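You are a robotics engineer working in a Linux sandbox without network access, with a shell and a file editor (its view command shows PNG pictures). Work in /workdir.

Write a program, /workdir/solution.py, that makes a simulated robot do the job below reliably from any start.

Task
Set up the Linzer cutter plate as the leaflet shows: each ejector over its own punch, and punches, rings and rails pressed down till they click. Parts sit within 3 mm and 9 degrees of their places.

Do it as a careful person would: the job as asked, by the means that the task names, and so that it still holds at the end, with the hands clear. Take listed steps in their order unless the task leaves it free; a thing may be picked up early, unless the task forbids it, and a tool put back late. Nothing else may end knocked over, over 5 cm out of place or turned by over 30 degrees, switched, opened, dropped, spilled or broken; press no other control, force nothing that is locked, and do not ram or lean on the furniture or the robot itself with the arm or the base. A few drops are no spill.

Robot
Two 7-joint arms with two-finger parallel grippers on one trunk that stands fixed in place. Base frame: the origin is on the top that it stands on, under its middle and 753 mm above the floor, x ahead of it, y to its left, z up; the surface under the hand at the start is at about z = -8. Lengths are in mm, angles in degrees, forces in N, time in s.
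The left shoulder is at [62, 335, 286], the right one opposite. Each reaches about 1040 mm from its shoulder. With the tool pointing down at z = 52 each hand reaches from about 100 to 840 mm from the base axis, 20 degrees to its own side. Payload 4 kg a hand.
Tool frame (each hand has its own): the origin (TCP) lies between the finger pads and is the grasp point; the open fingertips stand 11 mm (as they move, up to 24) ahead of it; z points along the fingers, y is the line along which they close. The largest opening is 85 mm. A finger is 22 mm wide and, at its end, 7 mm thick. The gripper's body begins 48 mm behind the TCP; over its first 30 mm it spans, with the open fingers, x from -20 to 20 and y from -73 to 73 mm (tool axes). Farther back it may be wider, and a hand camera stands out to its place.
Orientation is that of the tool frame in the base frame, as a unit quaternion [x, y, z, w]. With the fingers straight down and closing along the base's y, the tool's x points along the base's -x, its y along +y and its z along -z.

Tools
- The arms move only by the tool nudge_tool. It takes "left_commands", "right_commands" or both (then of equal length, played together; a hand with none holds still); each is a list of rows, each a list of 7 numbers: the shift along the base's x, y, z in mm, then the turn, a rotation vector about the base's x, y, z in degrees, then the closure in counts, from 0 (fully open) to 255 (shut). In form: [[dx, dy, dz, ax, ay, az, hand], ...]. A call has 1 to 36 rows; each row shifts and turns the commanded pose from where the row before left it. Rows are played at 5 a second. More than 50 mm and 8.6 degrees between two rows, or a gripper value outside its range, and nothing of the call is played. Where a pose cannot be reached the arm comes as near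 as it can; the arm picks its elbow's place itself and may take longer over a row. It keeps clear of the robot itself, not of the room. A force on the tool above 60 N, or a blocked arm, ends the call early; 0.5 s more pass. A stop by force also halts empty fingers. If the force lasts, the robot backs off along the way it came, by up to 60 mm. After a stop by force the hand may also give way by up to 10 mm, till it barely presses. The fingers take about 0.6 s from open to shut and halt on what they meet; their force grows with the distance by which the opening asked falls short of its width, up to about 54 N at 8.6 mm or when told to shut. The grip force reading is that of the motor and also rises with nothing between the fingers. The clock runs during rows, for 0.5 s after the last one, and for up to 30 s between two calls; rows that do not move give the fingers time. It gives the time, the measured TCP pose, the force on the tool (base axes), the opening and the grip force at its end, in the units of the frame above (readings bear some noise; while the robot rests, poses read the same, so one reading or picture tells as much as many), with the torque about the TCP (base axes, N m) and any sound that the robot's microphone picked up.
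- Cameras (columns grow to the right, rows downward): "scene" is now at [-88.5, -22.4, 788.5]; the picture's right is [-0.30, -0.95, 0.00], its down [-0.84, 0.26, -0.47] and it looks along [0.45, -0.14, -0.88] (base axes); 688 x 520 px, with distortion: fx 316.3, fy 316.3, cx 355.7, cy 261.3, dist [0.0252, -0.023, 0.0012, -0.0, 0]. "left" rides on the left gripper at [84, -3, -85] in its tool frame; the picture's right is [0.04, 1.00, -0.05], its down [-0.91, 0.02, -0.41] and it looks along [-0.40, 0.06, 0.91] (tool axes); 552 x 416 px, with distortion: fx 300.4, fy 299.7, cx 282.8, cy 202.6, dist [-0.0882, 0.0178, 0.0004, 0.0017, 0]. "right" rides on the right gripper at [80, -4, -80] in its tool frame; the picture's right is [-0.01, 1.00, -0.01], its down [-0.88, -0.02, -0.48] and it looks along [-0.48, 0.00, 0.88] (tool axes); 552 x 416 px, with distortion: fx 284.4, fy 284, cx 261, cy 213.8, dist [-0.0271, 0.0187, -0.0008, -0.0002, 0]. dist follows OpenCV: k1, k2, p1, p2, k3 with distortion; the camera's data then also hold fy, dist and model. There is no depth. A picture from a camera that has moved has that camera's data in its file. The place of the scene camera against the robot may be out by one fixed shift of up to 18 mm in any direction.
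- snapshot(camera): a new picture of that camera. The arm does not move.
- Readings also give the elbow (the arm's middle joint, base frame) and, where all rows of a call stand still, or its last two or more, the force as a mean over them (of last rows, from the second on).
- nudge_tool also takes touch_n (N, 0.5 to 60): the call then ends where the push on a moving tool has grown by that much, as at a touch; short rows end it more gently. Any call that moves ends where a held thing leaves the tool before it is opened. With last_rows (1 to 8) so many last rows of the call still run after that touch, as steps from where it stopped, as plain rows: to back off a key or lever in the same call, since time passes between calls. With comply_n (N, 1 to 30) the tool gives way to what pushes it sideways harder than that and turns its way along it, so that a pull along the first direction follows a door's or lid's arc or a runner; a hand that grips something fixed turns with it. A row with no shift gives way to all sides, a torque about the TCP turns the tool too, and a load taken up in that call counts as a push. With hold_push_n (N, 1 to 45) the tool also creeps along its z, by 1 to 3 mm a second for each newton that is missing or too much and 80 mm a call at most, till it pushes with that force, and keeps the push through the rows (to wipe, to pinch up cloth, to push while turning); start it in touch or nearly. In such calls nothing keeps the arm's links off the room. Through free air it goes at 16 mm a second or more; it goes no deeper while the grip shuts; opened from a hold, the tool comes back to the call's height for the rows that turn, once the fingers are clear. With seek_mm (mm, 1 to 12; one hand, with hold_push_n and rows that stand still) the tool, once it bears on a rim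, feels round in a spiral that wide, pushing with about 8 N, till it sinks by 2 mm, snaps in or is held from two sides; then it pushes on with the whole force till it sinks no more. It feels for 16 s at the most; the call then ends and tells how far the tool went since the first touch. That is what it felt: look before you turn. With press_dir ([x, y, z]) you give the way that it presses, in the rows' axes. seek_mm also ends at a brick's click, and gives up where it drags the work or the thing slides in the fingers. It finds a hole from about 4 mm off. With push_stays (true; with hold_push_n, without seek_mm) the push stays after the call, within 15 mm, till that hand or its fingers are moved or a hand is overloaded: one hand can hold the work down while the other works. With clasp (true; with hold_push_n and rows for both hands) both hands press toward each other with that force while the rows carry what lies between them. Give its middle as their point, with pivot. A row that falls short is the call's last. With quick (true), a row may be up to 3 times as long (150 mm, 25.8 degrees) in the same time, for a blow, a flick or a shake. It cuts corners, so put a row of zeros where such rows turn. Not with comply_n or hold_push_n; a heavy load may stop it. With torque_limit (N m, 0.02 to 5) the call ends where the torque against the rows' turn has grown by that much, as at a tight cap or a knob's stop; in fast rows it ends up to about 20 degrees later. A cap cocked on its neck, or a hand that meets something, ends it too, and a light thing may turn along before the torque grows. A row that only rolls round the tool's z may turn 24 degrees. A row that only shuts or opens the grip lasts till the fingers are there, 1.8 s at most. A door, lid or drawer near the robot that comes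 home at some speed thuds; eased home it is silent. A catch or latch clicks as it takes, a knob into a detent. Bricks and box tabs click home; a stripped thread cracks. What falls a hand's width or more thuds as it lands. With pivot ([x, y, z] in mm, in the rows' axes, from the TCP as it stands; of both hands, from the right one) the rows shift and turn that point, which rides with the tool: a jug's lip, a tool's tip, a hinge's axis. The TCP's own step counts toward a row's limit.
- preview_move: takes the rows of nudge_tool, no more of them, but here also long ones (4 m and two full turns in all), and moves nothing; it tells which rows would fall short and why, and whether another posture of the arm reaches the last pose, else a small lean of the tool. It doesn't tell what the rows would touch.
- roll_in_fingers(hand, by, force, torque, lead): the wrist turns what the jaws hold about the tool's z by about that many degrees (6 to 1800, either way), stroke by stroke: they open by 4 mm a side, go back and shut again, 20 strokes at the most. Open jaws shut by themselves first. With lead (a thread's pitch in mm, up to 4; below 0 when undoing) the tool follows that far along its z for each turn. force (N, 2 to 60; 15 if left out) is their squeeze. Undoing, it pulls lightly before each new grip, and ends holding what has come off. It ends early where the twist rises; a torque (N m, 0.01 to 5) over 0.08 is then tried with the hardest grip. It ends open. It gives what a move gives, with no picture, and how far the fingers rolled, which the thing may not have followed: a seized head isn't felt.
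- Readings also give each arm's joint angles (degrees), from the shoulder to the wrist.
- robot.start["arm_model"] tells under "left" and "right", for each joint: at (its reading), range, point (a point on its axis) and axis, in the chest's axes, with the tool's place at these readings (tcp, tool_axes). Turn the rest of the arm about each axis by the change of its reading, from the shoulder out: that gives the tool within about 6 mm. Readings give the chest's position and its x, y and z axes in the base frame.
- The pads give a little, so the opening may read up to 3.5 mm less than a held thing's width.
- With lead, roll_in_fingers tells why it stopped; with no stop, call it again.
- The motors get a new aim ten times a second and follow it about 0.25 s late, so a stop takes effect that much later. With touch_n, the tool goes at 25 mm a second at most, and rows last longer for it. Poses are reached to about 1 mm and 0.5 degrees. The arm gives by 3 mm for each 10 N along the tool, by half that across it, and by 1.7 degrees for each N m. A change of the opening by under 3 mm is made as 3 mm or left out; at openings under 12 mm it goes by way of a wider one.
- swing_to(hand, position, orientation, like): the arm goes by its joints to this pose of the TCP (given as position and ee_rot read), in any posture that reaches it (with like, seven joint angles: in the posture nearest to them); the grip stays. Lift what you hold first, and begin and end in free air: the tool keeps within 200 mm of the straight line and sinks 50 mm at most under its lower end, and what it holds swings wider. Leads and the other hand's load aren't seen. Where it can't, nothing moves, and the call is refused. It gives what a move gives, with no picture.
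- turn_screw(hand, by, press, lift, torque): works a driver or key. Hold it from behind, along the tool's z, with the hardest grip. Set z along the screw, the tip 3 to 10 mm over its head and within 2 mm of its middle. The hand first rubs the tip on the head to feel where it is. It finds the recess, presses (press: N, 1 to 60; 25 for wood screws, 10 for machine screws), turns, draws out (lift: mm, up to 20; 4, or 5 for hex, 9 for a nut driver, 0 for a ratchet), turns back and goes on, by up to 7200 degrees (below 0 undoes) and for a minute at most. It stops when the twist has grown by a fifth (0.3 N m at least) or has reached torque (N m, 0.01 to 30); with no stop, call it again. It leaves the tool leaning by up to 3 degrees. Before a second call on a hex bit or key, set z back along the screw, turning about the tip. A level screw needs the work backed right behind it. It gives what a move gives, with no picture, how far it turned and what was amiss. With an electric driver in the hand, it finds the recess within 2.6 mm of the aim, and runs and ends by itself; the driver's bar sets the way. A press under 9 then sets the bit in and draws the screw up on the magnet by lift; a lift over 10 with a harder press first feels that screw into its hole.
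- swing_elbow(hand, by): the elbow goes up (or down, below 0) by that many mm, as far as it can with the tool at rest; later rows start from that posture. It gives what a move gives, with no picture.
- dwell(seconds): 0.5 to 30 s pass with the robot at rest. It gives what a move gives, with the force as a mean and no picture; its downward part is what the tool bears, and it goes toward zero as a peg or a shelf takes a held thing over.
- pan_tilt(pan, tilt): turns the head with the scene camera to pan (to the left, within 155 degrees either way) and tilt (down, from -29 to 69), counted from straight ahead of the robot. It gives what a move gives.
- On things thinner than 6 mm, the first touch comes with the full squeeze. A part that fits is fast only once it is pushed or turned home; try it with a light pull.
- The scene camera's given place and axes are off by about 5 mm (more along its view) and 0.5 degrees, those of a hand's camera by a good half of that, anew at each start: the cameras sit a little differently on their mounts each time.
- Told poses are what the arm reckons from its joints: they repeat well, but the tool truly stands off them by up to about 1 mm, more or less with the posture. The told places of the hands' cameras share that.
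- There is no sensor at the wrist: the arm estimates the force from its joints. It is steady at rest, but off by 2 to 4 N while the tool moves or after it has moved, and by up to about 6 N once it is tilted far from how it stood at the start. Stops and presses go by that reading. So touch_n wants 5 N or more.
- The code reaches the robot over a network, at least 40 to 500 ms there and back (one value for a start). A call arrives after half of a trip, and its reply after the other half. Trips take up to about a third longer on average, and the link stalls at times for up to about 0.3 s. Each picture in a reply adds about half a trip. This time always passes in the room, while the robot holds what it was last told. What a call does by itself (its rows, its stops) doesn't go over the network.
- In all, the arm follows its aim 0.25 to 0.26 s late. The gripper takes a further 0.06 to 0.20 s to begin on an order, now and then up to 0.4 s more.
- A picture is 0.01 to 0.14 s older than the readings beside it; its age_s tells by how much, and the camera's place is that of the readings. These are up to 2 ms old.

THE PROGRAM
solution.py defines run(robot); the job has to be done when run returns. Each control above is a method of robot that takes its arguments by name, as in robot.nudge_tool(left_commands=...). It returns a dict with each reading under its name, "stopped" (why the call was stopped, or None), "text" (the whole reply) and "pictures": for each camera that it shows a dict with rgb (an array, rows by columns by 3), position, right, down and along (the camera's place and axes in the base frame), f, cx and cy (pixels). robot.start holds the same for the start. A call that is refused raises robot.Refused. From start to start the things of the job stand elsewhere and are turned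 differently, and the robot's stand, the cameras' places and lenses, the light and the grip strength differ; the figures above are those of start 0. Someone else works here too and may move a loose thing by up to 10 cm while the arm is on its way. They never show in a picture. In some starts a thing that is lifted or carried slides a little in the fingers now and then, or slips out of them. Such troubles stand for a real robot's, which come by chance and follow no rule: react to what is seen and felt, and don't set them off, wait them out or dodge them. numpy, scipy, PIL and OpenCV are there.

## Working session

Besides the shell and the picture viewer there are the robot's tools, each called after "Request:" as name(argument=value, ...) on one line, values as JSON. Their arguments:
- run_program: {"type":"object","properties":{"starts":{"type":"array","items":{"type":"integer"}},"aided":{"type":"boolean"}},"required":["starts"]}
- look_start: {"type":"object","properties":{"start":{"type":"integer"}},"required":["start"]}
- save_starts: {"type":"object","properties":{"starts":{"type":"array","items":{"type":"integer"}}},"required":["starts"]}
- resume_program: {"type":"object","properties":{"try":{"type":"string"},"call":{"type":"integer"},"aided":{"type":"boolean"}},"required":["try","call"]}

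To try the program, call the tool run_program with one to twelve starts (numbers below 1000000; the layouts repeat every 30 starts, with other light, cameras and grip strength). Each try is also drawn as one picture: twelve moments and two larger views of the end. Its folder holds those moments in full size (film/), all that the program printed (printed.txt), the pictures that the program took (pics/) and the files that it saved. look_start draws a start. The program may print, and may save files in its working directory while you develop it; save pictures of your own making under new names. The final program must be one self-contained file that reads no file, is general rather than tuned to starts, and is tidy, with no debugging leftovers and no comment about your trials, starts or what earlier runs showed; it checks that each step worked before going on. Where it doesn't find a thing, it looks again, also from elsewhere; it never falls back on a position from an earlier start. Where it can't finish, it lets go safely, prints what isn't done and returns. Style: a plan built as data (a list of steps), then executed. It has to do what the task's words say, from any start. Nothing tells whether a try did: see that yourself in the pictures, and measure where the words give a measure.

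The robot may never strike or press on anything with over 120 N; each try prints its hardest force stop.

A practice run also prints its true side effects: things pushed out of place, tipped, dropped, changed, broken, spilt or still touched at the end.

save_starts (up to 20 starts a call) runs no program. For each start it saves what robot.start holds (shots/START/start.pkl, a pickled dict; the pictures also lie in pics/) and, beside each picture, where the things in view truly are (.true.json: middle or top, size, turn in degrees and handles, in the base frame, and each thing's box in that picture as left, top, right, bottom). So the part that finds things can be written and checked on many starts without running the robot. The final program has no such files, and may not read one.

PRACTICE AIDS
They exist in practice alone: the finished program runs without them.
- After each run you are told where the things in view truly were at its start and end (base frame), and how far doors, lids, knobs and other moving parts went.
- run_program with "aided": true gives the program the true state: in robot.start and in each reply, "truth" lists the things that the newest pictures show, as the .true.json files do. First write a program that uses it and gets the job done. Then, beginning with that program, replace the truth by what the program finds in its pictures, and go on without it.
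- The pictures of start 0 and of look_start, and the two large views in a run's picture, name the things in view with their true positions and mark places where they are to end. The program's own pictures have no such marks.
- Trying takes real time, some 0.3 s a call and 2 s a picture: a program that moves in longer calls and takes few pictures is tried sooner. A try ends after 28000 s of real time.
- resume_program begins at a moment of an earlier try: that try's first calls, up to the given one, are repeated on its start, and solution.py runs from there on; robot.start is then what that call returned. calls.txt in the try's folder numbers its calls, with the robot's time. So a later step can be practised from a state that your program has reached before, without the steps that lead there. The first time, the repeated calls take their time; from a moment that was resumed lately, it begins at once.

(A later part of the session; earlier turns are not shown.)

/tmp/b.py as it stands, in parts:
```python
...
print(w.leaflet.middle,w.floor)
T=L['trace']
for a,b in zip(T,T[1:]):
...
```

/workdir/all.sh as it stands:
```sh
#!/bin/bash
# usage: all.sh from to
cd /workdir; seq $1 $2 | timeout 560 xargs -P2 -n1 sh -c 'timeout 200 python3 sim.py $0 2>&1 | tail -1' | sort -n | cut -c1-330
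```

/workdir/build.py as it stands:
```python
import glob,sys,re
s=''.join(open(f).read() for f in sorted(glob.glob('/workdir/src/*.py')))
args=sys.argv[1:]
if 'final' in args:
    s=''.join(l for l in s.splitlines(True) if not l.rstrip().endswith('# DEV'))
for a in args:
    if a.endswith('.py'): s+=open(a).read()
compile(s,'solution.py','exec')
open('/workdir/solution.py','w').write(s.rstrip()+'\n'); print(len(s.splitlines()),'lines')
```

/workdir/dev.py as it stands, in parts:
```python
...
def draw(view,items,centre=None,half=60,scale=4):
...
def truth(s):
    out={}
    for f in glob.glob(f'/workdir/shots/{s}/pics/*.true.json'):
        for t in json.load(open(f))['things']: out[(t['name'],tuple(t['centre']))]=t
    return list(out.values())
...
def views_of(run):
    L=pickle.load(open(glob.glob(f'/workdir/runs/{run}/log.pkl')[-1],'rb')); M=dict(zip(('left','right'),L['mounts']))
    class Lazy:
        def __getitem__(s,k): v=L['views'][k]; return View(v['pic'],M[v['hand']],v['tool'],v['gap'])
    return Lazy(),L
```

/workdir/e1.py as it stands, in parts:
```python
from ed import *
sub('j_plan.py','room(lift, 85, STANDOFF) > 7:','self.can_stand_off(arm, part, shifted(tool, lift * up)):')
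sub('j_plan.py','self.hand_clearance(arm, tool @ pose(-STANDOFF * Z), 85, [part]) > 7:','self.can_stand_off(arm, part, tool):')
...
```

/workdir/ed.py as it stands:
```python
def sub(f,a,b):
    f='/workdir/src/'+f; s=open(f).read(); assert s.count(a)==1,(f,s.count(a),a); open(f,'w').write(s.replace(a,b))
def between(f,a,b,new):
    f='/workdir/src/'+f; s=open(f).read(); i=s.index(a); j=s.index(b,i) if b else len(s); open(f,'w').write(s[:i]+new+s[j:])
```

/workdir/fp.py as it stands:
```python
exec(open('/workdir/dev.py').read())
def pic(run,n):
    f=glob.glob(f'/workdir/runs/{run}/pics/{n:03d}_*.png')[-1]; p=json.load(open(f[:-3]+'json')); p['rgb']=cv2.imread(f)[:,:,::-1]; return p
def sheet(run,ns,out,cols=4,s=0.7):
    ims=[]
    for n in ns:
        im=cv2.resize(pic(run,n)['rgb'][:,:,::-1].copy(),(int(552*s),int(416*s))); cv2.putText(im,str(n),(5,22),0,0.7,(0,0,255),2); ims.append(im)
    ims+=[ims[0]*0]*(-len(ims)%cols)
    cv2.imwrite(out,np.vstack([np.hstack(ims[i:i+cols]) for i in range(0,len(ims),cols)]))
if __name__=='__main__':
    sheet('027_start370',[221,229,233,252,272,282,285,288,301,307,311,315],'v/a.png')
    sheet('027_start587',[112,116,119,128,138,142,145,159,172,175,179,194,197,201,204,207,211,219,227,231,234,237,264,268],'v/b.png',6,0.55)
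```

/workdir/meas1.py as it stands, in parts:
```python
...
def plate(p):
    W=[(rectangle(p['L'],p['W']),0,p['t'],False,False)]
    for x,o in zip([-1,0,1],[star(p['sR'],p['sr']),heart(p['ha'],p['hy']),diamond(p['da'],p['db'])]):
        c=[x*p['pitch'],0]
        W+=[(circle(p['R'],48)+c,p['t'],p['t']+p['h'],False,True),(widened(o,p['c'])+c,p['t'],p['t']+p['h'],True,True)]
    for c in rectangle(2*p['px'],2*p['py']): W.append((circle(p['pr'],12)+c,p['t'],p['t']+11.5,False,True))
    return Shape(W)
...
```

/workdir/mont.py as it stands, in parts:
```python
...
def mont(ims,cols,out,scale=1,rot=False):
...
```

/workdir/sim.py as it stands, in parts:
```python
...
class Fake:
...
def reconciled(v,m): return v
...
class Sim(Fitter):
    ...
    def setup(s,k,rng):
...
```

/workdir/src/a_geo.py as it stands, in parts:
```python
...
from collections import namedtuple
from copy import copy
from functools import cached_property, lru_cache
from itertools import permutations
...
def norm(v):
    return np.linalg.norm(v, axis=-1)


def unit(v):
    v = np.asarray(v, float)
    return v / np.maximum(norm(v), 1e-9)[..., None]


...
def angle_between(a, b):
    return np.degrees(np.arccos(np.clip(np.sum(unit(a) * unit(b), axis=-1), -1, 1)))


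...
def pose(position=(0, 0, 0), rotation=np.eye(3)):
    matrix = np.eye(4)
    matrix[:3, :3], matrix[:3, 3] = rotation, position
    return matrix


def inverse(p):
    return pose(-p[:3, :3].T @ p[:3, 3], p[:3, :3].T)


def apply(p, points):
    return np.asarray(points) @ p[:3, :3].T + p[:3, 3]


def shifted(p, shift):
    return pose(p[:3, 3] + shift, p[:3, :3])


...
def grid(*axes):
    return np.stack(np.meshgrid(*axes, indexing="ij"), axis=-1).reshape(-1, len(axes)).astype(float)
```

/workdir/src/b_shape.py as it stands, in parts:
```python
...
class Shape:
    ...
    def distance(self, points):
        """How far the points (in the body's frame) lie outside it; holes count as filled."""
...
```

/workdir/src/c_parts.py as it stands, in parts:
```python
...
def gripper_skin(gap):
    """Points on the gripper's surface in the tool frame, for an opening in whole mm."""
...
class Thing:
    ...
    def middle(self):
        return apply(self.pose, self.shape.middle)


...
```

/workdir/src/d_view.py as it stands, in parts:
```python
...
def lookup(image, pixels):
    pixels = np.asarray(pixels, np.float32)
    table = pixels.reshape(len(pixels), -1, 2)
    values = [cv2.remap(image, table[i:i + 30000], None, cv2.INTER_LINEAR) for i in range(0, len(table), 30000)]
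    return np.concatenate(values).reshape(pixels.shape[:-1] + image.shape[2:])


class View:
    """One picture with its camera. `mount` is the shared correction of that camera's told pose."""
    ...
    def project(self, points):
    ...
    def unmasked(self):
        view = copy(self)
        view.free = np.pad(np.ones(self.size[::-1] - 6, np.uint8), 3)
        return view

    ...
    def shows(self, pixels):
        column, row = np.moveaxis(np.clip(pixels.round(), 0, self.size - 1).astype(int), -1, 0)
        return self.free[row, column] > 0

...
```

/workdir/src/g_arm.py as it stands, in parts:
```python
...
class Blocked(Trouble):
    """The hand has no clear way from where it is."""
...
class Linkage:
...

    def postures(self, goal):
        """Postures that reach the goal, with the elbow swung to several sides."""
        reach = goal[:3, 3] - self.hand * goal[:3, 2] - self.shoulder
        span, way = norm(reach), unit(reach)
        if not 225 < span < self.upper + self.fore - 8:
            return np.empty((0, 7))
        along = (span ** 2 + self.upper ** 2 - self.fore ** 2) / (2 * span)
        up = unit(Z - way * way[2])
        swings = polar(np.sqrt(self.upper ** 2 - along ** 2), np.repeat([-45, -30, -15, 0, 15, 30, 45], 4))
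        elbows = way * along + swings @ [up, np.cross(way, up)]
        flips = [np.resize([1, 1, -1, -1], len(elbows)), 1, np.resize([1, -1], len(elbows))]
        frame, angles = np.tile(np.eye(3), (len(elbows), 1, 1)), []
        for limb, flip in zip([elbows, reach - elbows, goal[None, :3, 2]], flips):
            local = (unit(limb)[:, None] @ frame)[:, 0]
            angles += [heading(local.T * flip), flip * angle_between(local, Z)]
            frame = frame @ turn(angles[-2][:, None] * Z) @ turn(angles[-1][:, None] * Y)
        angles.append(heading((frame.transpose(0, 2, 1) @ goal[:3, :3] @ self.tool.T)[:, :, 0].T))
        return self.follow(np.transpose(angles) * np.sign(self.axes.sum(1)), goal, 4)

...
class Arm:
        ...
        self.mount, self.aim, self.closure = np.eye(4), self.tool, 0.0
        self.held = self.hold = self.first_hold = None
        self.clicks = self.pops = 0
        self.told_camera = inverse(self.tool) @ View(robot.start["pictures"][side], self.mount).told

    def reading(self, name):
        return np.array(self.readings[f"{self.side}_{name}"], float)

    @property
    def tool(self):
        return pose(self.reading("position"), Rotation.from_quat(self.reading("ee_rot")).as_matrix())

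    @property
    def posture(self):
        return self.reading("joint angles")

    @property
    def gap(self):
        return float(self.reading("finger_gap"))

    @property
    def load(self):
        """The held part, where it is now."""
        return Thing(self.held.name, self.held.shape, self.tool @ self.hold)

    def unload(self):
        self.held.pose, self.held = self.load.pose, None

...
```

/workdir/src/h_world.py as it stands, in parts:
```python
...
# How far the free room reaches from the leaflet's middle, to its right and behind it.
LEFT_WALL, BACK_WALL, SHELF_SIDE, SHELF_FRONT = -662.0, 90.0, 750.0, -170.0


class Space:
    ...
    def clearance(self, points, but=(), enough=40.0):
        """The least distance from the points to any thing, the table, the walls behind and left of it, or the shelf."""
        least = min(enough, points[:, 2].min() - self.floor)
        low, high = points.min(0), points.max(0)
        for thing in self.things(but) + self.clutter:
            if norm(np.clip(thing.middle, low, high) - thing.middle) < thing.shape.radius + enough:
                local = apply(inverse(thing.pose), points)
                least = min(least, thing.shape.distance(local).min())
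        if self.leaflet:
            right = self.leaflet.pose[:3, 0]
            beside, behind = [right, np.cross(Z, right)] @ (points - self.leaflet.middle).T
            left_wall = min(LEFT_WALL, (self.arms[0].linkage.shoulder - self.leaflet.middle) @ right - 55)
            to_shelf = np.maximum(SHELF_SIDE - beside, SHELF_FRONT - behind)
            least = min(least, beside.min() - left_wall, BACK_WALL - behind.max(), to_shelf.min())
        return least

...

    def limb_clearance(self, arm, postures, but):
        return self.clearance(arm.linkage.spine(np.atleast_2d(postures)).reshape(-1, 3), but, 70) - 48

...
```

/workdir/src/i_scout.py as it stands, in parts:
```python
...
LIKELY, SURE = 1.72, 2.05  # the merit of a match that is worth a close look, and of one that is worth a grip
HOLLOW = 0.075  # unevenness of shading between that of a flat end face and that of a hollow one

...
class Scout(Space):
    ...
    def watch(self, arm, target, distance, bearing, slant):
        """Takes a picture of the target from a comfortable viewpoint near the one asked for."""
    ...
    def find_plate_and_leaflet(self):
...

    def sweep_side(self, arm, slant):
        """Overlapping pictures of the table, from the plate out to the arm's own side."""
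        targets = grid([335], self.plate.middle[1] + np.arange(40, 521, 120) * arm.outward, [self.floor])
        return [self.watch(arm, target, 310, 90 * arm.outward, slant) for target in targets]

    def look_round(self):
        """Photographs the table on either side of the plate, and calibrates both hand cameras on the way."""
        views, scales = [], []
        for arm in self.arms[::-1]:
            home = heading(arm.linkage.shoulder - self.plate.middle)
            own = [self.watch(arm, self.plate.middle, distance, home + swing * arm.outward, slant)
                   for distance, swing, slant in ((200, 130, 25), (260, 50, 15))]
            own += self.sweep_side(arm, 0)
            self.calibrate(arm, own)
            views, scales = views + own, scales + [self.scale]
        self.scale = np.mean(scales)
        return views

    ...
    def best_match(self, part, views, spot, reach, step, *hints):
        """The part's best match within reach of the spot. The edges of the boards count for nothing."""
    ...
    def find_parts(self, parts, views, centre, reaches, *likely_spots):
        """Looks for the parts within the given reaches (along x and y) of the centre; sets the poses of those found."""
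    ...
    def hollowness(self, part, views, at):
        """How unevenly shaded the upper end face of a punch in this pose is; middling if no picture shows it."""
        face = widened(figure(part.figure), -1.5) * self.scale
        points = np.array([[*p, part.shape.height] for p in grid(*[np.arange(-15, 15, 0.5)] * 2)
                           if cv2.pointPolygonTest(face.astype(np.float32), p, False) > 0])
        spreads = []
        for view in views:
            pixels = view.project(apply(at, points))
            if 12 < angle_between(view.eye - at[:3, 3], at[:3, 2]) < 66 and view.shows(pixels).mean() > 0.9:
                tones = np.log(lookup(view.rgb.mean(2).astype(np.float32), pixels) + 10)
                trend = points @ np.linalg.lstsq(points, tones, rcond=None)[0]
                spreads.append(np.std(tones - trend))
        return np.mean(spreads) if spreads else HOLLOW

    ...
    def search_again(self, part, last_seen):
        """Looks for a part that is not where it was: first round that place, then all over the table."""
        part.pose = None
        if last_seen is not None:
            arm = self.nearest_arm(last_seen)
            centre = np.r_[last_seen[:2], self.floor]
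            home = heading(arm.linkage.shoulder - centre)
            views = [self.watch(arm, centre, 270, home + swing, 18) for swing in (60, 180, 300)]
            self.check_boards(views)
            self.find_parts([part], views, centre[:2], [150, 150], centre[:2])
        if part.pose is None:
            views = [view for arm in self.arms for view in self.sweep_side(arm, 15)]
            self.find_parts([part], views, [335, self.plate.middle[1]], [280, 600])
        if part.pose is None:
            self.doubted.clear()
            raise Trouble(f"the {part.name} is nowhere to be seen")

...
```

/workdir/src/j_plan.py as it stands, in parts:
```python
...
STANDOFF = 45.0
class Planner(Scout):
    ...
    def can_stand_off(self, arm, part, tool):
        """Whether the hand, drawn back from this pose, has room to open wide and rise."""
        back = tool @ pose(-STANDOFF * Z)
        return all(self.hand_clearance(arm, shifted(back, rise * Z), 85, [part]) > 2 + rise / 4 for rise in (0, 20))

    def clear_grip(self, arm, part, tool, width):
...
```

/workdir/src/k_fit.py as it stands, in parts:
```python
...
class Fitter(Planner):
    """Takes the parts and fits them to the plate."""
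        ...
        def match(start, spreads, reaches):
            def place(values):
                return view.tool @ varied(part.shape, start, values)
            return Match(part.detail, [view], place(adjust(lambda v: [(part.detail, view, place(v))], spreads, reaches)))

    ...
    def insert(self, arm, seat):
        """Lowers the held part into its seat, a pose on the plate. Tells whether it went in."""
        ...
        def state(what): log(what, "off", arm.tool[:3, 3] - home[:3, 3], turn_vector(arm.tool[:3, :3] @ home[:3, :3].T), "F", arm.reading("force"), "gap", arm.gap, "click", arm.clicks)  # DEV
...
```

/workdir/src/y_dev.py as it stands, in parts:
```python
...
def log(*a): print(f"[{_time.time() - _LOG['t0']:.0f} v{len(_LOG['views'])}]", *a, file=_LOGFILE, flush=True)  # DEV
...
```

```bash
cd /workdir && sed -i "s/^T=L\['trace'\]/T=[t for t in L['trace'] if 'clock' in t]/" /tmp/b.py && python3 /tmp/b.py
```

```text
[636.55  22.77 138.66] 0.0686809542667649
nudge_tool left 356.0 [ 34.  40. -19.  94.  16.  50. -31.] 0 [396.4, -25.7, 96.5]
nudge_tool left 369.9 [ 34.  35. -20.  91.  14.  56. -30.] 0 [397.3, -25.3, 148.6]
nudge_tool left 376.9 [-29.  13.   1. 110.  -1.  57.   1.] 0 [371.5, 509.8, 215.8]
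swing_to right 380.0 [-47.  20.  -4. 102.   1.  62.  22.] [-48.  20.  -4. 102.   0.  62.  22.] [336.0, -597.4, 205.1]
   model [40, 40, 40, 40, 40, 23, 20, 17, 24] true [481, 475, 467, 459, 445, 432, 417, 403, 388]
swing_to right 382.1 [-18.  29.  -3.  93.  -0.  67.  47.] [-18.  29.  -3.  93.  -0.  67.  47.] [471.1, -440.6, 180.9]
   model [24, 40, 40, 40, 40, 40, 40, 40, 40] true [388, 372, 355, 336, 314, 292, 269, 244, 209]
swing_to right 384.1 [ 8. 38. -2. 81. -1. 71. 69.] [ 8. 38. -2. 81. -1. 71. 70.] [533.5, -239.4, 160.0]
   model [40, 40, 40, 40, 40, 40, 40, 40, 23] true [209, 179, 148, 118, 92, 74, 54, 60, 65]
swing_to right 386.3 [37. 49. -2. 63. -1. 75. 94.] [38. 49. -1. 64. -2. 75. 95.] [495.7, 34.2, 135.6]
   model [23, 21, 19, 19, 23, 29, 39, 40, 40] true [65, 34, 18, 16, 20, 27, 37, 50, 66]
swing_to right 388.5 [ 68.  61.   0.  41.  -3.  79. 120.] [ 68.  61.   0.  41.  -2.  79. 120.] [300.7, 294.6, 111.6]
   model [40, 40, 40, 40, 40, 40, 40, 40, 40] true [66, 82, 100, 121, 145, 172, 201, 225, 248]
[40, 40, 40, 40, 40, 24, 20, 17, 23, 40, 40, 40, 40, 40, 40, 40, 40, 40, 40, 40, 40, 40, 40, 40, 40, 23, 22, 21, 21, 23, 28, 34, 40, 40, 40, 40, 40, 40, 40, 40, 40, 40, 40, 40]
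[[ 183.  262.  336.  402.  459.  502.  530.  536.  517.  467.  385.]
 [-668. -642. -598. -537. -462. -372. -268. -152.  -29.   97.  216.]
 [ 227.  216.  205.  195.  184.  174.  163.  152.  142.  131.  121.]]
clock: 380.0
left_position: [371.9, 509.5, 215.8]
left_ee_rot: [0.967, 0.255, 0.001, 0.002]
left_force: [1.6, 0.8, -1.3]
left_moment: [-0.16, 0.15, 0.0]
left_finger_gap: 85.2
left_finger_force: 0.0
left_joint angles: [-29.3, 13.0, 1.3, 109.9, -0.6, 57.0, 1.4]
left_elbow: [140.0, 380.9, 696.0]
right_position: [336.0, -597.4, 205.1]
right_ee_rot: [0.981, -0.191, -0.031, -0.027]
right_force: [1.2, 0.0, -3.0]
right_moment: [-0.04, 0.19, 0.03]
right_finger_gap: 85.2
right_finger_force: 0.1
right_joint angles: [-47.4, 20.1, -3.5, 102.1, 0.6, 62.4, 21.7]
right_elbow: [154.0, -440.1, 681.2]
chest position: [0.1, -0.1, 285.8]
chest axes: [[1.0, 0.0001, 0.0], [-0.0001, 1.0, 0.0], [0.0, 0.0, 1.0]]
head pan, tilt: [6.5, 68.8]
```

```bash
cd /workdir && cat > /tmp/b.py <<'EOF'
import sys; sys.path.insert(0,'/workdir')
from fp import *
w=state('028_start587/state0*.pkl'); M={a.side:a for a in w.arms}
run='027_start587'
def view(n):
    side=glob.glob(f'runs/{run}/pics/{n:03d}_*.png')[0].split('_')[-1][:-4]; p=pic(run,n); v=View(p,M[side].mount)
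    return View(p,M[side].mount,v.told@inverse(M[side].told_camera),85.)
part=[p for p in w.parts if p.name=='heart punch'][0]; seat=part.pose
ims=[]
for ns in [(172,175),(204,207),(264,268),(325,328),(418,421),(470,474),(525,528),(577,580),(694,697)]:
    vs=[view(n) for n in ns]
    if ns[0]<250:
        rays=[(v.eye,v.pose[:3,:3]@unit([0,-.2,1])) for v in vs]; spot=np.mean([e+r*(25-e[2])/r[2] for e,r in rays],0)
    else: spot=apply(seat,part.shape.middle)
    vs=reconciled(vs,w.best_match(part,vs,spot[:2],14,1.5,seat)); m=w.best_match(part,vs,spot[:2],14,1.5,seat)
    at=m.pose if m.pose[2,2]>0 else m.pose@part.flip
    print(ns,m.middle,round(m.share,2),[round(float(w.hollowness(part,[v],at)),3) for v in vs])
    ims+=[draw(v.unmasked(),[],apply(at,Z*25),36,3) for v in vs]
mont(ims,6,'v/a.png')
EOF
python3 /tmp/b.py; cat > /tmp/c.py <<'EOF'
import sys; sys.path.insert(0,'/workdir')
from fp import *
for k in range(int(sys.argv[1]),40,2):
    class Rb:
        start=pickle.load(open(f'/workdir/shots/{k}/start.pkl','rb'))
        def snapshot(s,camera): return s.start
        def pan_tilt(s,**k): pass
    w=Fitter(Rb()); T={t['name']:t for t in truth(k)}
    try: w.find_plate_and_leaflet(); l,p=T['cutter plate leaflet'],T['cutter plate']
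    except (Trouble,KeyError): continue
    d=np.array(p['centre'])-w.plate.middle-[0,0,6]
    print(k,apply(inverse(shifted(w.leaflet.pose,d)),l['centre']).round(),l.get('size'),end=' | ')
EOF
python3 /tmp/c.py 0 > /tmp/o0 & python3 /tmp/c.py 1; wait; cat /tmp/o0
```

```text
(172, 175) [349.45 225.75  22.82] 0.61 [0.106, 0.106]
(204, 207) [322.38  31.72  26.61] 0.6 [0.011, 0.01]
(264, 268) [372.4   17.29  25.51] 0.64 [0.014, 0.012]
(325, 328) [373.3   16.47  26.15] 0.53 [0.003, 0.012]
(418, 421) [373.48  16.36  25.29] 0.62 [0.012, 0.012]
(470, 474) [372.88  15.79  26.22] 0.62 [0.015, 0.011]
(525, 528) [372.69  16.57  26.16] 0.54 [0.012, 0.003]
(577, 580) [373.    16.7   25.19] 0.64 [0.013, 0.015]
(694, 697) [372.51  17.85  25.68] 0.66 [0.022, 0.015]
1 [-0. -5.  3.] [430.0, 197.0, 272.0] | 3 [  4. -10.   2.] [419.0, 192.0, 264.0] | 5 [ -7. -13.   0.] [407.0, 186.0, 257.0] | 7 [ -9. -17.   3.] [402.0, 184.0, 254.0] | 9 [  2. -17.   2.] [402.0, 184.0, 254.0] | 11 [21. -2.  5.] [439.0, 201.0, 277.0] | 13 [ 11. -22.   7.] [398.0, 183.0, 251.0] | 15 [13. -7.  7.] [433.0, 198.0, 273.0] | 17 [20. -6.  6.] [434.0, 199.0, 274.0] | 19 [17. -4.  4.] [439.0, 201.0, 277.0] | 21 [20. -3.  5.] [439.0, 201.0, 277.0] | 23 [-1. -7.  2.] [424.0, 194.0, 268.0] | 25 [-8. -8. -1.] [419.0, 192.0, 265.0] | 27 [20. -3.  4.] [439.0, 201.0, 277.0] | 29 [-13. -14.   2.] [407.0, 187.0, 257.0] | 31 [-1. -9.  8.] [430.0, 197.0, 272.0] | 33 [  1. -12.   5.] [419.0, 192.0, 264.0] | 35 [ -6. -15.   3.] [407.0, 186.0, 257.0] | 37 [ -8. -15.   0.] [402.0, 184.0, 254.0] | 39 [  1. -17.   2.] [402.0, 184.0, 254.0] | 0 [ 1. -8.  2.] [421.0, 193.0, 266.0] | 2 [ -0. -21.   3.] [390.0, 179.0, 246.0] | 4 [ -3. -17.   4.] [402.0, 184.0, 254.0] | 6 [31. -2.  4.] [439.0, 201.0, 277.0] | 8 [  1. -20.   1.] [388.0, 178.0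, 245.0] | 10 [  2. -20.   4.] [396.0, 181.0, 250.0] | 12 [-10. -10.  -1.] [413.0, 189.0, 261.0] | 14 [-6. -3.  4.] [439.0, 201.0, 277.0] | 16 [-10.  -5.   3.] [431.0, 198.0, 273.0] | 18 [ 7. -4.  4.] [439.0, 201.0, 277.0] | 20 [ 1. -6.  3.] [430.0, 197.0, 271.0] | 22 [ 2. -3.  2.] [435.0, 199.0, 275.0] | 24 [  0. -20.   6.] [396.0, 181.0, 250.0] | 26 [-3. -9.  2.] [419.0, 192.0, 265.0] | 28 [11. -8.  4.] [425.0, 195.0, 268.0] | 30 [ 1. -8.  2.] [421.0, 193.0, 266.0] | 32 [  2. -23.   5.] [390.0, 179.0, 246.0] | 34 [  0. -16.   2.] [402.0, 184.0, 254.0] | 36 [11. -1.  2.] [439.0, 201.0, 277.0] | 38 [  2. -22.   3.] [388.0, 178.0, 245.0] | 
```

View /workdir/v/a.png

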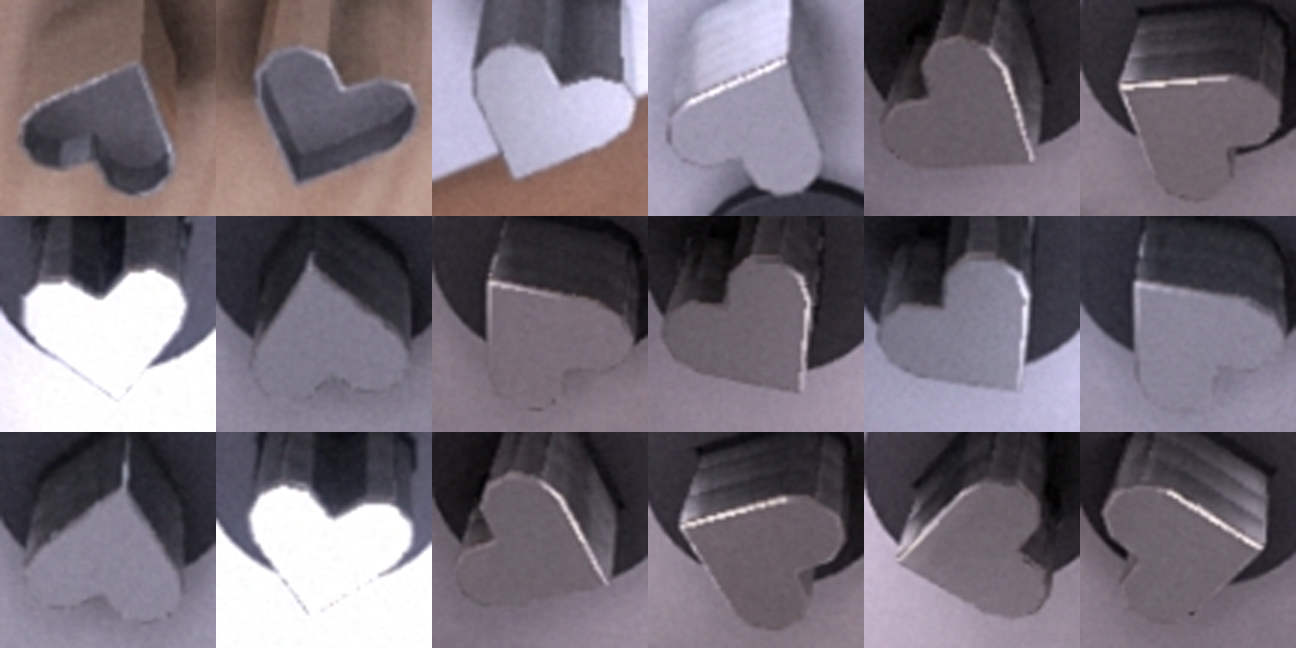

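```bash
cd /workdir && sed -i 's/^    ims+=.*/    print("    as masked in inspect:",[round(float(w.hollowness(part,[v.without([w.plate],[w.plate])],at)),3) for v in vs])/; /^mont/d' /tmp/b.py && python3 /tmp/b.py | grep masked | tr '\n' ' '; echo; tail -n +17 sim.py | cut -c1-330; sed -n 84,104p src/h_world.py | cut -c1-200
```

```text
    as masked in inspect: [0.106, 0.106]     as masked in inspect: [0.075, 0.01]     as masked in inspect: [0.075, 0.075]     as masked in inspect: [0.075, 0.075]     as masked in inspect: [0.075, 0.075]     as masked in inspect: [0.075, 0.075]     as masked in inspect: [0.075, 0.075]     as masked in inspect: [0.075, 0.075]     as masked in inspect: [0.075, 0.075] 
        r=dict(text=text,stopped=stopped,clock=0)
        for h in s.lk:
            t=s.tool(h); r.update({h+'_position':t[:3,3],h+'_ee_rot':Rotation.from_matrix(t[:3,:3]).as_quat(),h+'_joint angles':s.q[h],h+'_finger_gap':s.gap[h],h+'_force':np.zeros(3),h+'_finger_force':0})
        return r
    def apart(s,h,qs):
        o='left' if h=='right' else 'right'; return s.lk[h].apart(qs,s.lk[o].spine(s.q[o][None],True)[0]).min()
    def run_rows(s,h,rows):
        aim,q,short=s.aim[h],s.q[h],False
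        for r in rows:
            aim=pose(aim[:3,3]+r[:3],turn(r[3:6])@aim[:3,:3]); n=s.lk[h].follow(q[None],aim,5)
            if len(n) and s.apart(h,n)>(118 if s.w.other(s.w.arms[h=='right']).held is None else 60): q=n[0]
            else: short=True
        return aim,q,short
    def nudge_tool(s,left_commands=None,right_commands=None,**k):
        h,rows=('left',left_commands) if left_commands else ('right',right_commands)
        s.aim[h],s.q[h],short=s.run_rows(h,rows); c=rows[-1][6]; s.rows+=len(rows)
        if short: log('SHORT',h,s.aim[h][:3,3],s.q[h].round())
        if c<255 or s.gap[h]!=getattr(s,'w'+h,-1): s.gap[h]=s.width if c==255 else float(np.interp(-c,[-252,-220,-190,-160,-130,-100,0],[0,11.2,21.6,31.7,41.6,52.1,85])); setattr(s,'w'+h,s.gap[h] if c==255 else -1)
        return s.reply()
    def preview_move(s,left_commands=None,right_commands=None):
        h,rows=('left',left_commands) if left_commands else ('right',right_commands)
        return s.reply('fall short' if s.run_rows(h,rows)[2] else '')
    def swing_to(s,hand,position,orientation,like):
        g=qpose(position,orientation); n=s.lk[hand].follow(np.array([like]),g)
        if not len(n) or s.apart(hand,np.linspace(s.q[hand],n[0],8))<118: raise Refused('no way')
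        s.q[hand],s.aim[hand]=n[0],g; s.swings+=1; return s.reply()
class NoView:
    def __init__(s,tool): s.tool=tool
    def without(s,*a): return s
Arm.look=lambda s: NoView(s.tool)
def fit(shape,views,start,*a): return start
def reconciled(v,m): return v
class Match(Thing):
    def __init__(s,shape,views,at): super().__init__('m',shape,at); s.share=s.merit=s.length=s.evidence=0.9
def _press(s,most):
    start=s.tool; s.move(s.linkage.pressing(s.posture,start,50),stride=8); log('deflect',s.side,round(s.miss(start)[0])); s.move(start); c=s.robot.w.clicks(); s.clicks+=int(c); return not c
Arm.press=_press
class Sim(Fitter):
    def clicks(s): return s.cur.kind!='ring' or norm(apply(inverse(s.plate.pose),s.cur.middle)[0:1]/s.scale-s.cur.native)<10
    def press_home(s,arm,part): s.cur=part; s.robot.width=0; super().press_home(arm,part)
    def close_on(s,arm,part,width): s.robot.width=width; super().close_on(arm,part,width)
    def check_hold(s,arm): return NoView(arm.tool)
    def check_plate(s,v): return True
    def hollowness(s,*a): return 0
    def tell_ends(s,*a): pass
    def best_match(s,part,views,spot,reach,step,hint): m=Match(part.shape,views,hint); m.merit=3*float(part.pose is hint); return m
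    def calibrate(s,*a): pass
    def route(s,arm,goal,posture):
        path,sweep=super().route(arm,goal,posture)
        if arm.held: P=np.array(path)[:,:3,3]; s.robot.high.append((round(P[:,2].max()),round(norm(np.diff(P,axis=0)).sum()),len(P)))
        return path,sweep
    def setup(s,k,rng):
        T=truth(k); N={t['name']:t for t in T}; p=N['cutter plate']; s.scale=p['size'][0]/240 if p['size'][0]>200 else p['size'][1]/240; s.floor=p['foot_top_z'][0]
        s.plate=Thing('plate',plate_shape(s.scale,list(FIGURES)),pose([*p['centre'][:2],s.floor-BEVEL],turn(Z*p['yaw']))); s.pockets=list(FIGURES)
        l=N['cutter plate leaflet']; s.leaflet=Thing('leaflet',slab(470,350,6),pose([l['centre'][0]+8,l['centre'][1],s.floor+141],turn(Z*l['yaw'])@turn(54*X)))
        s.look_round()
        s.boards=[Thing('board',slab(*t['size']),pose([*t['centre'][:2],s.floor],turn(Z*t['yaw']))) for t in T if 'board' in t['name']]
        s.clutter=[Thing("unsurveyed table", slab(400, *size, 100), pose([335, s.plate.middle[1] - 780, s.floor])) for size in ((500, 40), (445, 90))]
        for t in T:
            a,kind=t['name'].split()[0],t['name'].split()[-1]
            if kind not in ('punch','ejector','ring','rail'): continue
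            part=Part(kind,a if a in FIGURES else '',s.scale); h=np.diff(t['foot_top_z'])[0]; R=turn(Z*rng.uniform(0,360))
            if kind=='rail': R=turn(Z*t['yaw'])@turn(X*(t['tilt'] if 45<t['tilt']<135 else 0))
            elif kind=='punch' and 55<t['tilt']<125:
                hull=part.shape.outline[ConvexHull(part.shape.outline).vertices]; L=norm(np.roll(hull,-1,0)-hull); n=side_normals(hull)[rng.choice(len(L),p=L**2/(L**2).sum())]
                R=R@turn_onto(np.r_[n,0],-Z)
            elif t['tilt']>125 and kind=='punch': R=R@turn(180*X)
            elif 5<t['tilt']<175:
                b=min(s.boards,key=lambda b:norm(b.middle-t['centre'])); loc=apply(inverse(b.pose),t['centre'])[:2]; i=abs(loc).argmax()
                R=turn(np.cross(Z,b.pose[:3,i])*np.sign(loc[i])*min(t['tilt'],180-t['tilt']))@R
            if kind=='punch' and 85<t['tilt']<95: t['foot_top_z'][0]=s.floor+(s.boards[0].shape.height if t['centre'][2]-s.floor>16 else 0)
            at=pose(t['centre'],R)@pose(-part.shape.middle); part.pose=shifted(at,Z*(t['foot_top_z'][0]-apply(at,part.shape.corners)[:,2].min())) if kind!='rail' else at; s.parts.append(part)
        for part,x in zip([p for p in s.parts if p.kind=='ring'],rng.permutation([-PITCH,0,PITCH])): part.native=x
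def rehearse(k,seed=0):
    LOGS.clear(); t=time.time(); r=Fake(k%40); w=r.w=Sim(r); w.setup(k%40,np.random.default_rng(k)); done=0
    with contextlib.redirect_stdout(sys.stdout if VERB else io.StringIO()):
        for step in make_plan(w.pockets,w.scale):
            log('=====',step.part)
            if any(p.name==step.part and not p.seated for p in w.parts) and not w.fit_part(step.part,step.seats): break
            done+=1
        w.withdraw()
    from collections import Counter
    H=np.array(r.high or [[0,0,0]])
    print(k,'done',done,f'{time.time()-t:.0f}s rows',r.rows,'swings',r.swings,'detours',LOGS.count('detour'),'short',sum(l.startswith('SHORT') for l in LOGS),'carries',len(H),'high',np.sort(H[:,0])[-3:],'rows',H[:,2].sum(),'defl',max([0]+[int(l.split()[2]) for l in LOGS if l.startswith('deflect')]),dict(Counter(l[12:] for l in L
    return w
if __name__=='__main__':
    for k in sys.argv[1:]: w=rehearse(int(k))
        return None, np.inf

    def route(self, arm, goal, posture):
        """The lowest clear way: straight up, across, and straight down. Gives the poses and postures across."""
        start = arm.tool
        margin = min(14.0, self.hand_clearance(arm, start) + 6, self.hand_clearance(arm, goal) + 6)
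        for rise, bulge in sorted(grid((0, 25, 50, 85, 130, 190), (0, 60, -60, 130, -130)), key=lambda way: abs(way).sum()):
            level = min(start[2, 3], goal[2, 3]) + rise
            (up, first), (over, last) = (arm.linkage.raised(q, end, max(level - end[2, 3], rise / 3))
                                         for q, end in ((arm.posture, start), (posture, goal)))
            sweep = arm.linkage.sweep(first, last, bulge)
            path = arm.linkage.tools(sweep)
            path[0], path[-1] = up, over
            needed = margin
            if rise + abs(bulge) > 100:
                needed = max(5.0, min(margin, self.hand_clearance(arm, up) - 3, self.hand_clearance(arm, over) - 3))
            if self.limbs_clear(arm, sweep) and all(self.hand_clearance(arm, tool) > needed for tool in path):
                return path, sweep
            if rise in (50, 190) and not bulge: _LOG[rise] = ("limbs", self.limbs_clear(arm, sweep), round(self.limb_clearance(arm, sweep, self.posts)), "margin", round(needed), [round(self.hand_clear
        log("blocked", arm.side, start[:3, 3].round(), goal[:3, 3].round(), arm.posture.round(), posture.round(), _LOG[50], _LOG[190])  # DEV
        raise Blocked(f"the {arm.side} hand has no clear way")
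```

```bash
cd /workdir && python3 - <<'EOF'
import re
s=open('sim.py').read()
s=s.replace("        if arm.held: P=np.array(path)","""        P=np.array(path)[:,:3,3]; far=np.minimum(norm(P-P[0]),norm(P-P[-1]))>100
        lee=np.array([s.leaflet.shape.distance(apply(inverse(s.leaflet.pose)@t,gripper_skin(round(arm.gap)))).min() for t in path]); s.robot.lee=np.minimum(getattr(s.robot,'lee',99),[lee.min(),lee[far].min(initial=99)])
        if arm.held: P=np.array(path)""")
s=s.replace("'carries',len(H)","'lee',r.lee.round(),'carries',len(H)")
open('sim.py','w').write(s)
EOF
./all.sh 0 15 | cut -c1-200
```

```text
0 done 11 27s rows 2122 swings 9 detours 0 short 0 lee [16. 16.] carries 16 high [109 114 117] rows 192 defl 46 {}
1 done 11 31s rows 2502 swings 47 detours 1 short 0 lee [16. 16.] carries 20 high [123 125 125] rows 247 defl 34 {}
2 done 11 26s rows 2158 swings 17 detours 1 short 0 lee [24. 24.] carries 18 high [103 116 117] rows 192 defl 33 {}
3 done 11 31s rows 2385 swings 23 detours 0 short 0 lee [26. 26.] carries 19 high [111 118 126] rows 243 defl 34 {}
4 done 11 27s rows 1998 swings 19 detours 1 short 0 lee [18. 18.] carries 17 high [103 112 115] rows 203 defl 34 {}
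5 done 11 30s rows 2262 swings 12 detours 0 short 0 lee [18. 36.] carries 19 high [118 121 192] rows 221 defl 34 {}
6 done 11 33s rows 2579 swings 9 detours 1 short 0 lee [20. 35.] carries 20 high [115 119 132] rows 240 defl 38 {}
7 done 11 38s rows 1946 swings 26 detours 0 short 0 lee [15. 15.] carries 17 high [103 118 121] rows 240 defl 40 {}
8 done 11 44s rows 2216 swings 28 detours 0 short 0 lee [16. 16.] carries 18 high [110 125 154] rows 245 defl 49 {}
9 done 11 22s rows 2241 swings 14 detours 0 short 0 lee [21. 26.] carries 19 high [107 122 126] rows 201 defl 32 {}
10 done 11 25s rows 2509 swings 15 detours 0 short 0 lee [31. 31.] carries 20 high [122 126 126] rows 251 defl 36 {}
11 done 11 31s rows 1954 swings 20 detours 2 short 0 lee [19. 19.] carries 16 high [116 119 119] rows 179 defl 35 {}
12 done 11 32s rows 1978 swings 12 detours 0 short 0 lee [16. 16.] carries 16 high [104 107 109] rows 196 defl 36 {}
13 done 11 25s rows 2030 swings 20 detours 0 short 0 lee [14. 16.] carries 16 high [106 110 126] rows 167 defl 38 {}
14 done 11 33s rows 2516 swings 13 detours 0 short 0 lee [22. 22.] carries 21 high [115 125 141] rows 223 defl 34 {}
15 done 11 33s rows 2080 swings 27 detours 0 short 0 lee [14. 14.] carries 17 high [119 124 155] rows 197 defl 35 {}
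```

```bash
cd /workdir && python3 - <<'EOF'
from ed import *
between('h_world.py','        if self.leaflet:\n            right =','    def limb_clearance','''        return min(least, self.wall_clearance(points)) if self.leaflet else least

    def wall_clearance(self, points):
        right = self.leaflet.pose[:3, 0]
        beside, behind = [right, np.cross(Z, right)] @ (points - self.leaflet.middle).T
        left_wall = min(LEFT_WALL, (self.arms[0].linkage.shoulder - self.leaflet.middle) @ right - 55)
        to_shelf = np.maximum(SHELF_SIDE - beside, SHELF_FRONT - behind)
        return min(beside.min() - left_wall, BACK_WALL - behind.max(), to_shelf.min())

    def hand_clearance(self, arm, tool, gap=None, but=()):
        return self.clearance(apply(tool, arm.skin if gap is None else gripper_skin(round(gap))), but)

    def crowding(self, arm, path):
        """How much of the leeway the path lacks. Toward its ends it needs only as much as they have."""
        skins, places = [apply(tool, arm.skin) for tool in path], np.array(path)[:, :3, 3]
        room = np.array([min(self.leaflet.shape.distance(apply(inverse(self.leaflet.pose), skin)).min(),
                             self.wall_clearance(skin)) for skin in skins])
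        from_ends = np.min([room[end] + 0.2 * norm(places - places[end]) for end in (0, -1)], axis=0)
        return max(0.0, (np.clip(from_ends, LEEWAY / 2, LEEWAY) - room).max())

''')
sub('h_world.py','''SHELF_SIDE, SHELF_FRONT = -662.0, 90.0, 750.0, -170.0
''','''SHELF_SIDE, SHELF_FRONT = -662.0, 90.0, 750.0, -170.0
LEEWAY = 48.0  # kept by a passing hand from the leaflet, walls and shelf, whose places are known only roughly
''')
sub('g_arm.py','''    def unload(self):''','''    @property
    def skin(self):
        """Points on the gripper and on what it holds, in the tool frame."""
        points = gripper_skin(round(self.gap))
        return np.vstack([points, apply(self.hold, self.held.sketch.points)]) if self.held else points

    def unload(self):''')
sub('h_world.py','''        """The lowest clear way: straight up, across, and straight down. Gives the poses and postures across."""
        start = arm.tool
''','''        """A low, roomy way: straight up, across, and straight down. Gives the poses and postures across."""
        start, least, best = arm.tool, np.inf, None
''')
sub('h_world.py','''            level = min(start[2, 3], goal[2, 3]) + rise
''','''            if rise + abs(bulge) >= least:
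                break
            level = min(start[2, 3], goal[2, 3]) + rise
''')
sub('h_world.py','''for tool in path):
                return path, sweep
''','''for tool in path):
                cost = rise + abs(bulge) + self.crowding(arm, path) ** 2 / 2
                if cost < least:
                    least, best = cost, (path, sweep)
''')
sub('h_world.py','''        log("blocked", arm.side''','''        if not best: log("blocked", arm.side''')
sub('h_world.py','''        raise Blocked(f"the {arm.side} hand has no clear way")
''','''        if not best:
            raise Blocked(f"the {arm.side} hand has no clear way")
        return best
''')
# reach of the retreat
sub('g_arm.py','''        reach = goal[:3, 3] - self.hand * goal[:3, 2] - self.shoulder
        span, way = norm(reach), unit(reach)
        if not 225 < span < self.upper + self.fore - 8:
            return np.empty((0, 7))
''','''        if not self.spans(goal):
            return np.empty((0, 7))
        reach = self.to_wrist(goal)
        span, way = norm(reach), unit(reach)
''')
sub('g_arm.py','''    def postures(self, goal):
''','''    def to_wrist(self, tool):
        return tool[:3, 3] - self.hand * tool[:3, 2] - self.shoulder

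    def spans(self, tool):
        """Whether the wrist is neither too near the shoulder nor too far from it in this pose."""
        return 225 < norm(self.to_wrist(tool)) < self.upper + self.fore - 8

    def postures(self, goal):
''')
sub('j_plan.py','''        """Whether the hand, drawn back from this pose, has room to open wide and rise."""
        back = tool @ pose(-STANDOFF * Z)
        return all(self.hand_clearance(arm, shifted(back, rise * Z), 85, [part]) > 2 + rise / 4 for rise in (0, 20))
''','''        """Whether the hand can draw back from this pose, and then has room to open wide and rise."""
        back = tool @ pose(-STANDOFF * Z)
        return arm.linkage.spans(back) and all(self.hand_clearance(arm, shifted(back, rise * Z), 85, [part]) > 2 + rise / 4
                                               for rise in (0, 20))
''')
# end faces
sub('i_scout.py','''            pixels = view.project(apply(at, points))
            if 12 < angle_between(view.eye - at[:3, 3], at[:3, 2]) < 66 and view.shows(pixels).mean() > 0.9:
                tones = np.log(lookup(view.rgb.mean(2).astype(np.float32), pixels) + 10)
''','''            sight = unit(view.eye - at[:3, 3])
            in_front = np.vstack([apply(at, points[::25]) + sight * step for step in range(5, 90, 4)])
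            if 12 < angle_between(sight, at[:3, 2]) < 66 and self.clearance(in_front, [part]) > 0:
                tones = np.log(lookup(view.rgb.mean(2).astype(np.float32), view.project(apply(at, points))) + 10)
''')
# searching
sub('i_scout.py','''    def sweep_side(self, arm, slant):
        """Overlapping pictures of the table, from the plate out to the arm's own side."""
        targets = grid([335], ''','''    def sweep_side(self, arm, x, slant):
        """Overlapping pictures of a strip of the table, from the plate out to the arm's own side."""
        targets = grid([x], ''')
sub('i_scout.py','self.sweep_side(arm, 0)','self.sweep_side(arm, 335, 0)')
sub('i_scout.py','''        if part.pose is None:
            views = [view for arm in self.arms for view in self.sweep_side(arm, 15)]
            self.find_parts([part], views, [335, self.plate.middle[1]], [280, 600])
''','''        for x in (335, 460, 220):
            if part.pose is None:
                views = [view for arm in self.arms for view in self.sweep_side(arm, x, 15)]
                self.find_parts([part], views, [x, self.plate.middle[1]], [260, 600])
''')
EOF
./all.sh 0 15 | cut -c1-200
```

```text
0 done 11 27s rows 2122 swings 9 detours 0 short 0 lee [44. 44.] carries 16 high [109 114 117] rows 192 defl 46 {}
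1 done 11 32s rows 2537 swings 43 detours 1 short 0 lee [41. 41.] carries 20 high [123 125 125] rows 247 defl 34 {}
2 done 11 29s rows 2295 swings 5 detours 1 short 0 lee [35. 46.] carries 18 high [116 117 120] rows 193 defl 33 {}
3 done 11 33s rows 2397 swings 23 detours 0 short 0 lee [46. 47.] carries 19 high [118 126 146] rows 244 defl 33 {}
4 done 11 26s rows 2005 swings 19 detours 1 short 0 lee [42. 44.] carries 17 high [109 112 115] rows 205 defl 34 {}
5 done 11 31s rows 2273 swings 12 detours 0 short 0 lee [23. 45.] carries 19 high [118 121 192] rows 221 defl 34 {}
6 done 11 34s rows 2560 swings 11 detours 1 short 0 lee [20. 45.] carries 20 high [115 119 132] rows 242 defl 38 {}
7 done 11 39s rows 1956 swings 26 detours 0 short 0 lee [21. 40.] carries 17 high [115 118 121] rows 241 defl 40 {}
8 done 11 43s rows 2221 swings 28 detours 0 short 0 lee [22. 43.] carries 18 high [125 130 138] rows 246 defl 49 {}
9 done 11 24s rows 2328 swings 12 detours 0 short 0 lee [28. 38.] carries 19 high [113 114 126] rows 202 defl 31 {}
10 done 11 26s rows 2473 swings 20 detours 0 short 0 lee [39. 42.] carries 20 high [126 126 130] rows 250 defl 36 {}
11 done 11 32s rows 1958 swings 20 detours 2 short 0 lee [27. 43.] carries 16 high [119 119 133] rows 178 defl 35 {}
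12 done 11 32s rows 1981 swings 12 detours 0 short 0 lee [41. 41.] carries 16 high [104 107 109] rows 196 defl 36 {}
13 done 11 27s rows 2049 swings 21 detours 0 short 0 lee [29. 42.] carries 16 high [106 110 126] rows 167 defl 38 {}
14 done 11 34s rows 2519 swings 13 detours 0 short 0 lee [23. 23.] carries 21 high [125 141 153] rows 223 defl 34 {}
15 done 11 34s rows 2092 swings 26 detours 0 short 0 lee [33. 41.] carries 17 high [119 124 200] rows 198 defl 35 {}
```

```bash
cd /workdir && python3 /tmp/b.py | grep masked | tr '\n' ' ' | sed 's/as masked in inspect//g'; echo; cat > /tmp/d.py <<'EOF'
import sys; sys.path.insert(0,'/workdir')
from fp import *
N=0; margins=[]
for d in sorted(glob.glob('runs/02[0-38]_*')):
    run=d[5:]
    try: V,L=views_of(run)
    except Exception as e: continue
    lines=open(d+'/log.txt').read().split('\n'); cur=None; ends={}; st={}
    for l in lines:
        m=re.match(r'\[\d+ v(\d+)\] (.*)',l)
        if not m: continue
        if m[2].startswith('====='): cur=int(m[2].split()[-1])
        if m[2].startswith('end '): ends.setdefault(int(m[1]),[]).append(float(m[2].split()[-1])); st[int(m[1])]=cur
    for note in L['notes']:
        if note['what']=='inspect' and note['n'] in ends:
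            n=note['n']; w=state(f'{run}/state{st[n]:04d}.pkl'); part=[p for p in w.parts if p.name==note['name']][0]; part.pose=note['pose']
            vs=reconciled([V[n-2],V[n-1]],part); new=[w.hollowness(part,vs,at) for at in (part.pose,part.pose@part.flip)]; old=ends[n][:2]; N+=1
            margins.append(abs(np.log(new[0]/new[1])))
            if (new[0]>new[1])!=(old[0]>old[1]) or margins[-1]<0.25: print(run,n,part.name,round(part.tilt),np.round(old,3).tolist(),np.round(new,3).tolist())
print(N,np.percentile(margins,[1,5,50]))
EOF
cat > /tmp/e.py <<'EOF'
import sys; sys.path.insert(0,'/workdir')
from sim import *
for k in range(30):
    r=Fake(k); w=r.w=Sim(r); w.setup(k,np.random.default_rng(k)); bad=[]
    for x in (335,460,220):
        for arm in w.arms:
            try: w.sweep_side(arm,x,15)
            except Trouble as t: bad.append((x,str(t)))
    if bad: print(k,bad)
print('sweeps checked')
EOF
python3 /tmp/e.py > /tmp/o0 2>&1 & python3 /tmp/d.py; wait; cat /tmp/o0
```

```text
    : [0.106, 0.106]     : [0.011, 0.01]     : [0.014, 0.012]     : [0.003, 0.012]     : [0.012, 0.012]     : [0.015, 0.011]     : [0.012, 0.003]     : [0.013, 0.015]     : [0.022, 0.015] 
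023_start167 46 diamond punch 1 [0.076, 0.075] [0.076, 0.075]
023_start186 32 heart punch 90 [0.075, 0.075] [0.112, 0.054]
023_start186 34 heart punch 90 [0.075, 0.075] [0.119, 0.051]
023_start186 36 heart punch 90 [0.075, 0.075] [0.112, 0.049]
023_start186 57 diamond punch 1 [0.093, 0.075] [0.093, 0.075]
71 [0.15 0.31 1.02]
8 [(220, 'the left hand has no clear way')]
27 [(220, 'the left hand has no clear way')]
sweeps checked
```

```bash
cd /workdir && python3 - <<'EOF'
from ed import *
sub('i_scout.py','HOLLOW = 0.075','HOLLOW = 0.065')
sub('a_geo.py','from copy import copy\n','from contextlib import suppress\nfrom copy import copy\n')
between('i_scout.py','        targets = grid([x], ','    def look_round','''        views = []
        for target in grid([x], self.plate.middle[1] + np.arange(40, 521, 120) * arm.outward, [self.floor]):
            with suppress(Blocked):
                views.append(self.watch(arm, target, 310, 90 * arm.outward, slant))
        return views

''')
EOF
./all.sh 16 29 | cut -c1-200; python3 /tmp/e.py; echo '{}' > cfg.json; python3 build.py final; awk 'length>125{print FNR": "length}' solution.py; grep -c DEV solution.py; sed -n '/def busy_map/,/return spots/p' solution.py
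```

```text
16 done 11 28s rows 2179 swings 13 detours 2 short 0 lee [42. 42.] carries 18 high [114 118 126] rows 219 defl 35 {}
17 done 11 31s rows 2244 swings 24 detours 1 short 0 lee [34. 38.] carries 19 high [119 122 131] rows 211 defl 34 {}
18 done 11 26s rows 2168 swings 11 detours 0 short 0 lee [47. 47.] carries 18 high [119 124 194] rows 235 defl 47 {}
19 done 11 32s rows 2074 swings 22 detours 0 short 0 lee [41. 41.] carries 16 high [111 111 128] rows 207 defl 32 {}
20 done 11 31s rows 2413 swings 17 detours 1 short 0 lee [45. 49.] carries 18 high [109 113 125] rows 208 defl 33 {}
21 done 11 43s rows 2424 swings 15 detours 0 short 0 lee [22. 42.] carries 21 high [116 117 135] rows 234 defl 39 {}
22 done 11 37s rows 2305 swings 12 detours 0 short 0 lee [28. 67.] carries 18 high [108 110 116] rows 211 defl 39 {}
23 done 11 39s rows 2292 swings 9 detours 2 short 0 lee [17. 44.] carries 19 high [115 117 117] rows 233 defl 32 {'left hand has no clear way': 1}
24 done 11 29s rows 2242 swings 11 detours 1 short 0 lee [16. 29.] carries 17 high [106 114 151] rows 204 defl 41 {}
25 done 11 34s rows 2136 swings 11 detours 0 short 0 lee [25. 44.] carries 17 high [113 127 130] rows 203 defl 35 {}
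26 done 11 30s rows 2245 swings 16 detours 0 short 0 lee [25. 45.] carries 18 high [112 119 254] rows 260 defl 33 {}
27 done 11 28s rows 1971 swings 17 detours 0 short 0 lee [42. 42.] carries 17 high [110 125 199] rows 190 defl 54 {}
28 done 11 36s rows 2465 swings 17 detours 0 short 0 lee [30. 43.] carries 20 high [110 131 257] rows 219 defl 36 {}
29 done 11 29s rows 2156 swings 14 detours 0 short 0 lee [43. 43.] carries 18 high [121 122 188] rows 227 defl 48 {}
sweeps checked
2023 lines
0
    def busy_map(self, views, centre, reaches):
        """A grid of spots on the table, and how busy the pictures are there, known things aside."""
        axes = [np.arange(c - r, c + r, 4.0) for c, r in zip(centre, reaches)]
        spots = grid(*axes, [self.floor + 20])
        total, count, flats = 0.0, 0.3, [self.plate, *self.boards]
        for view in views:
            seen = view.shows(view.project(spots)) & (norm(spots - view.eye) < 420)
            total, count = total + seen * view.without(self.things(), flats).busyness(spots), count + seen
        shape = [len(axis) for axis in axes]
        return spots[:, :2].reshape(*shape, 2), (total / count).reshape(shape)
```

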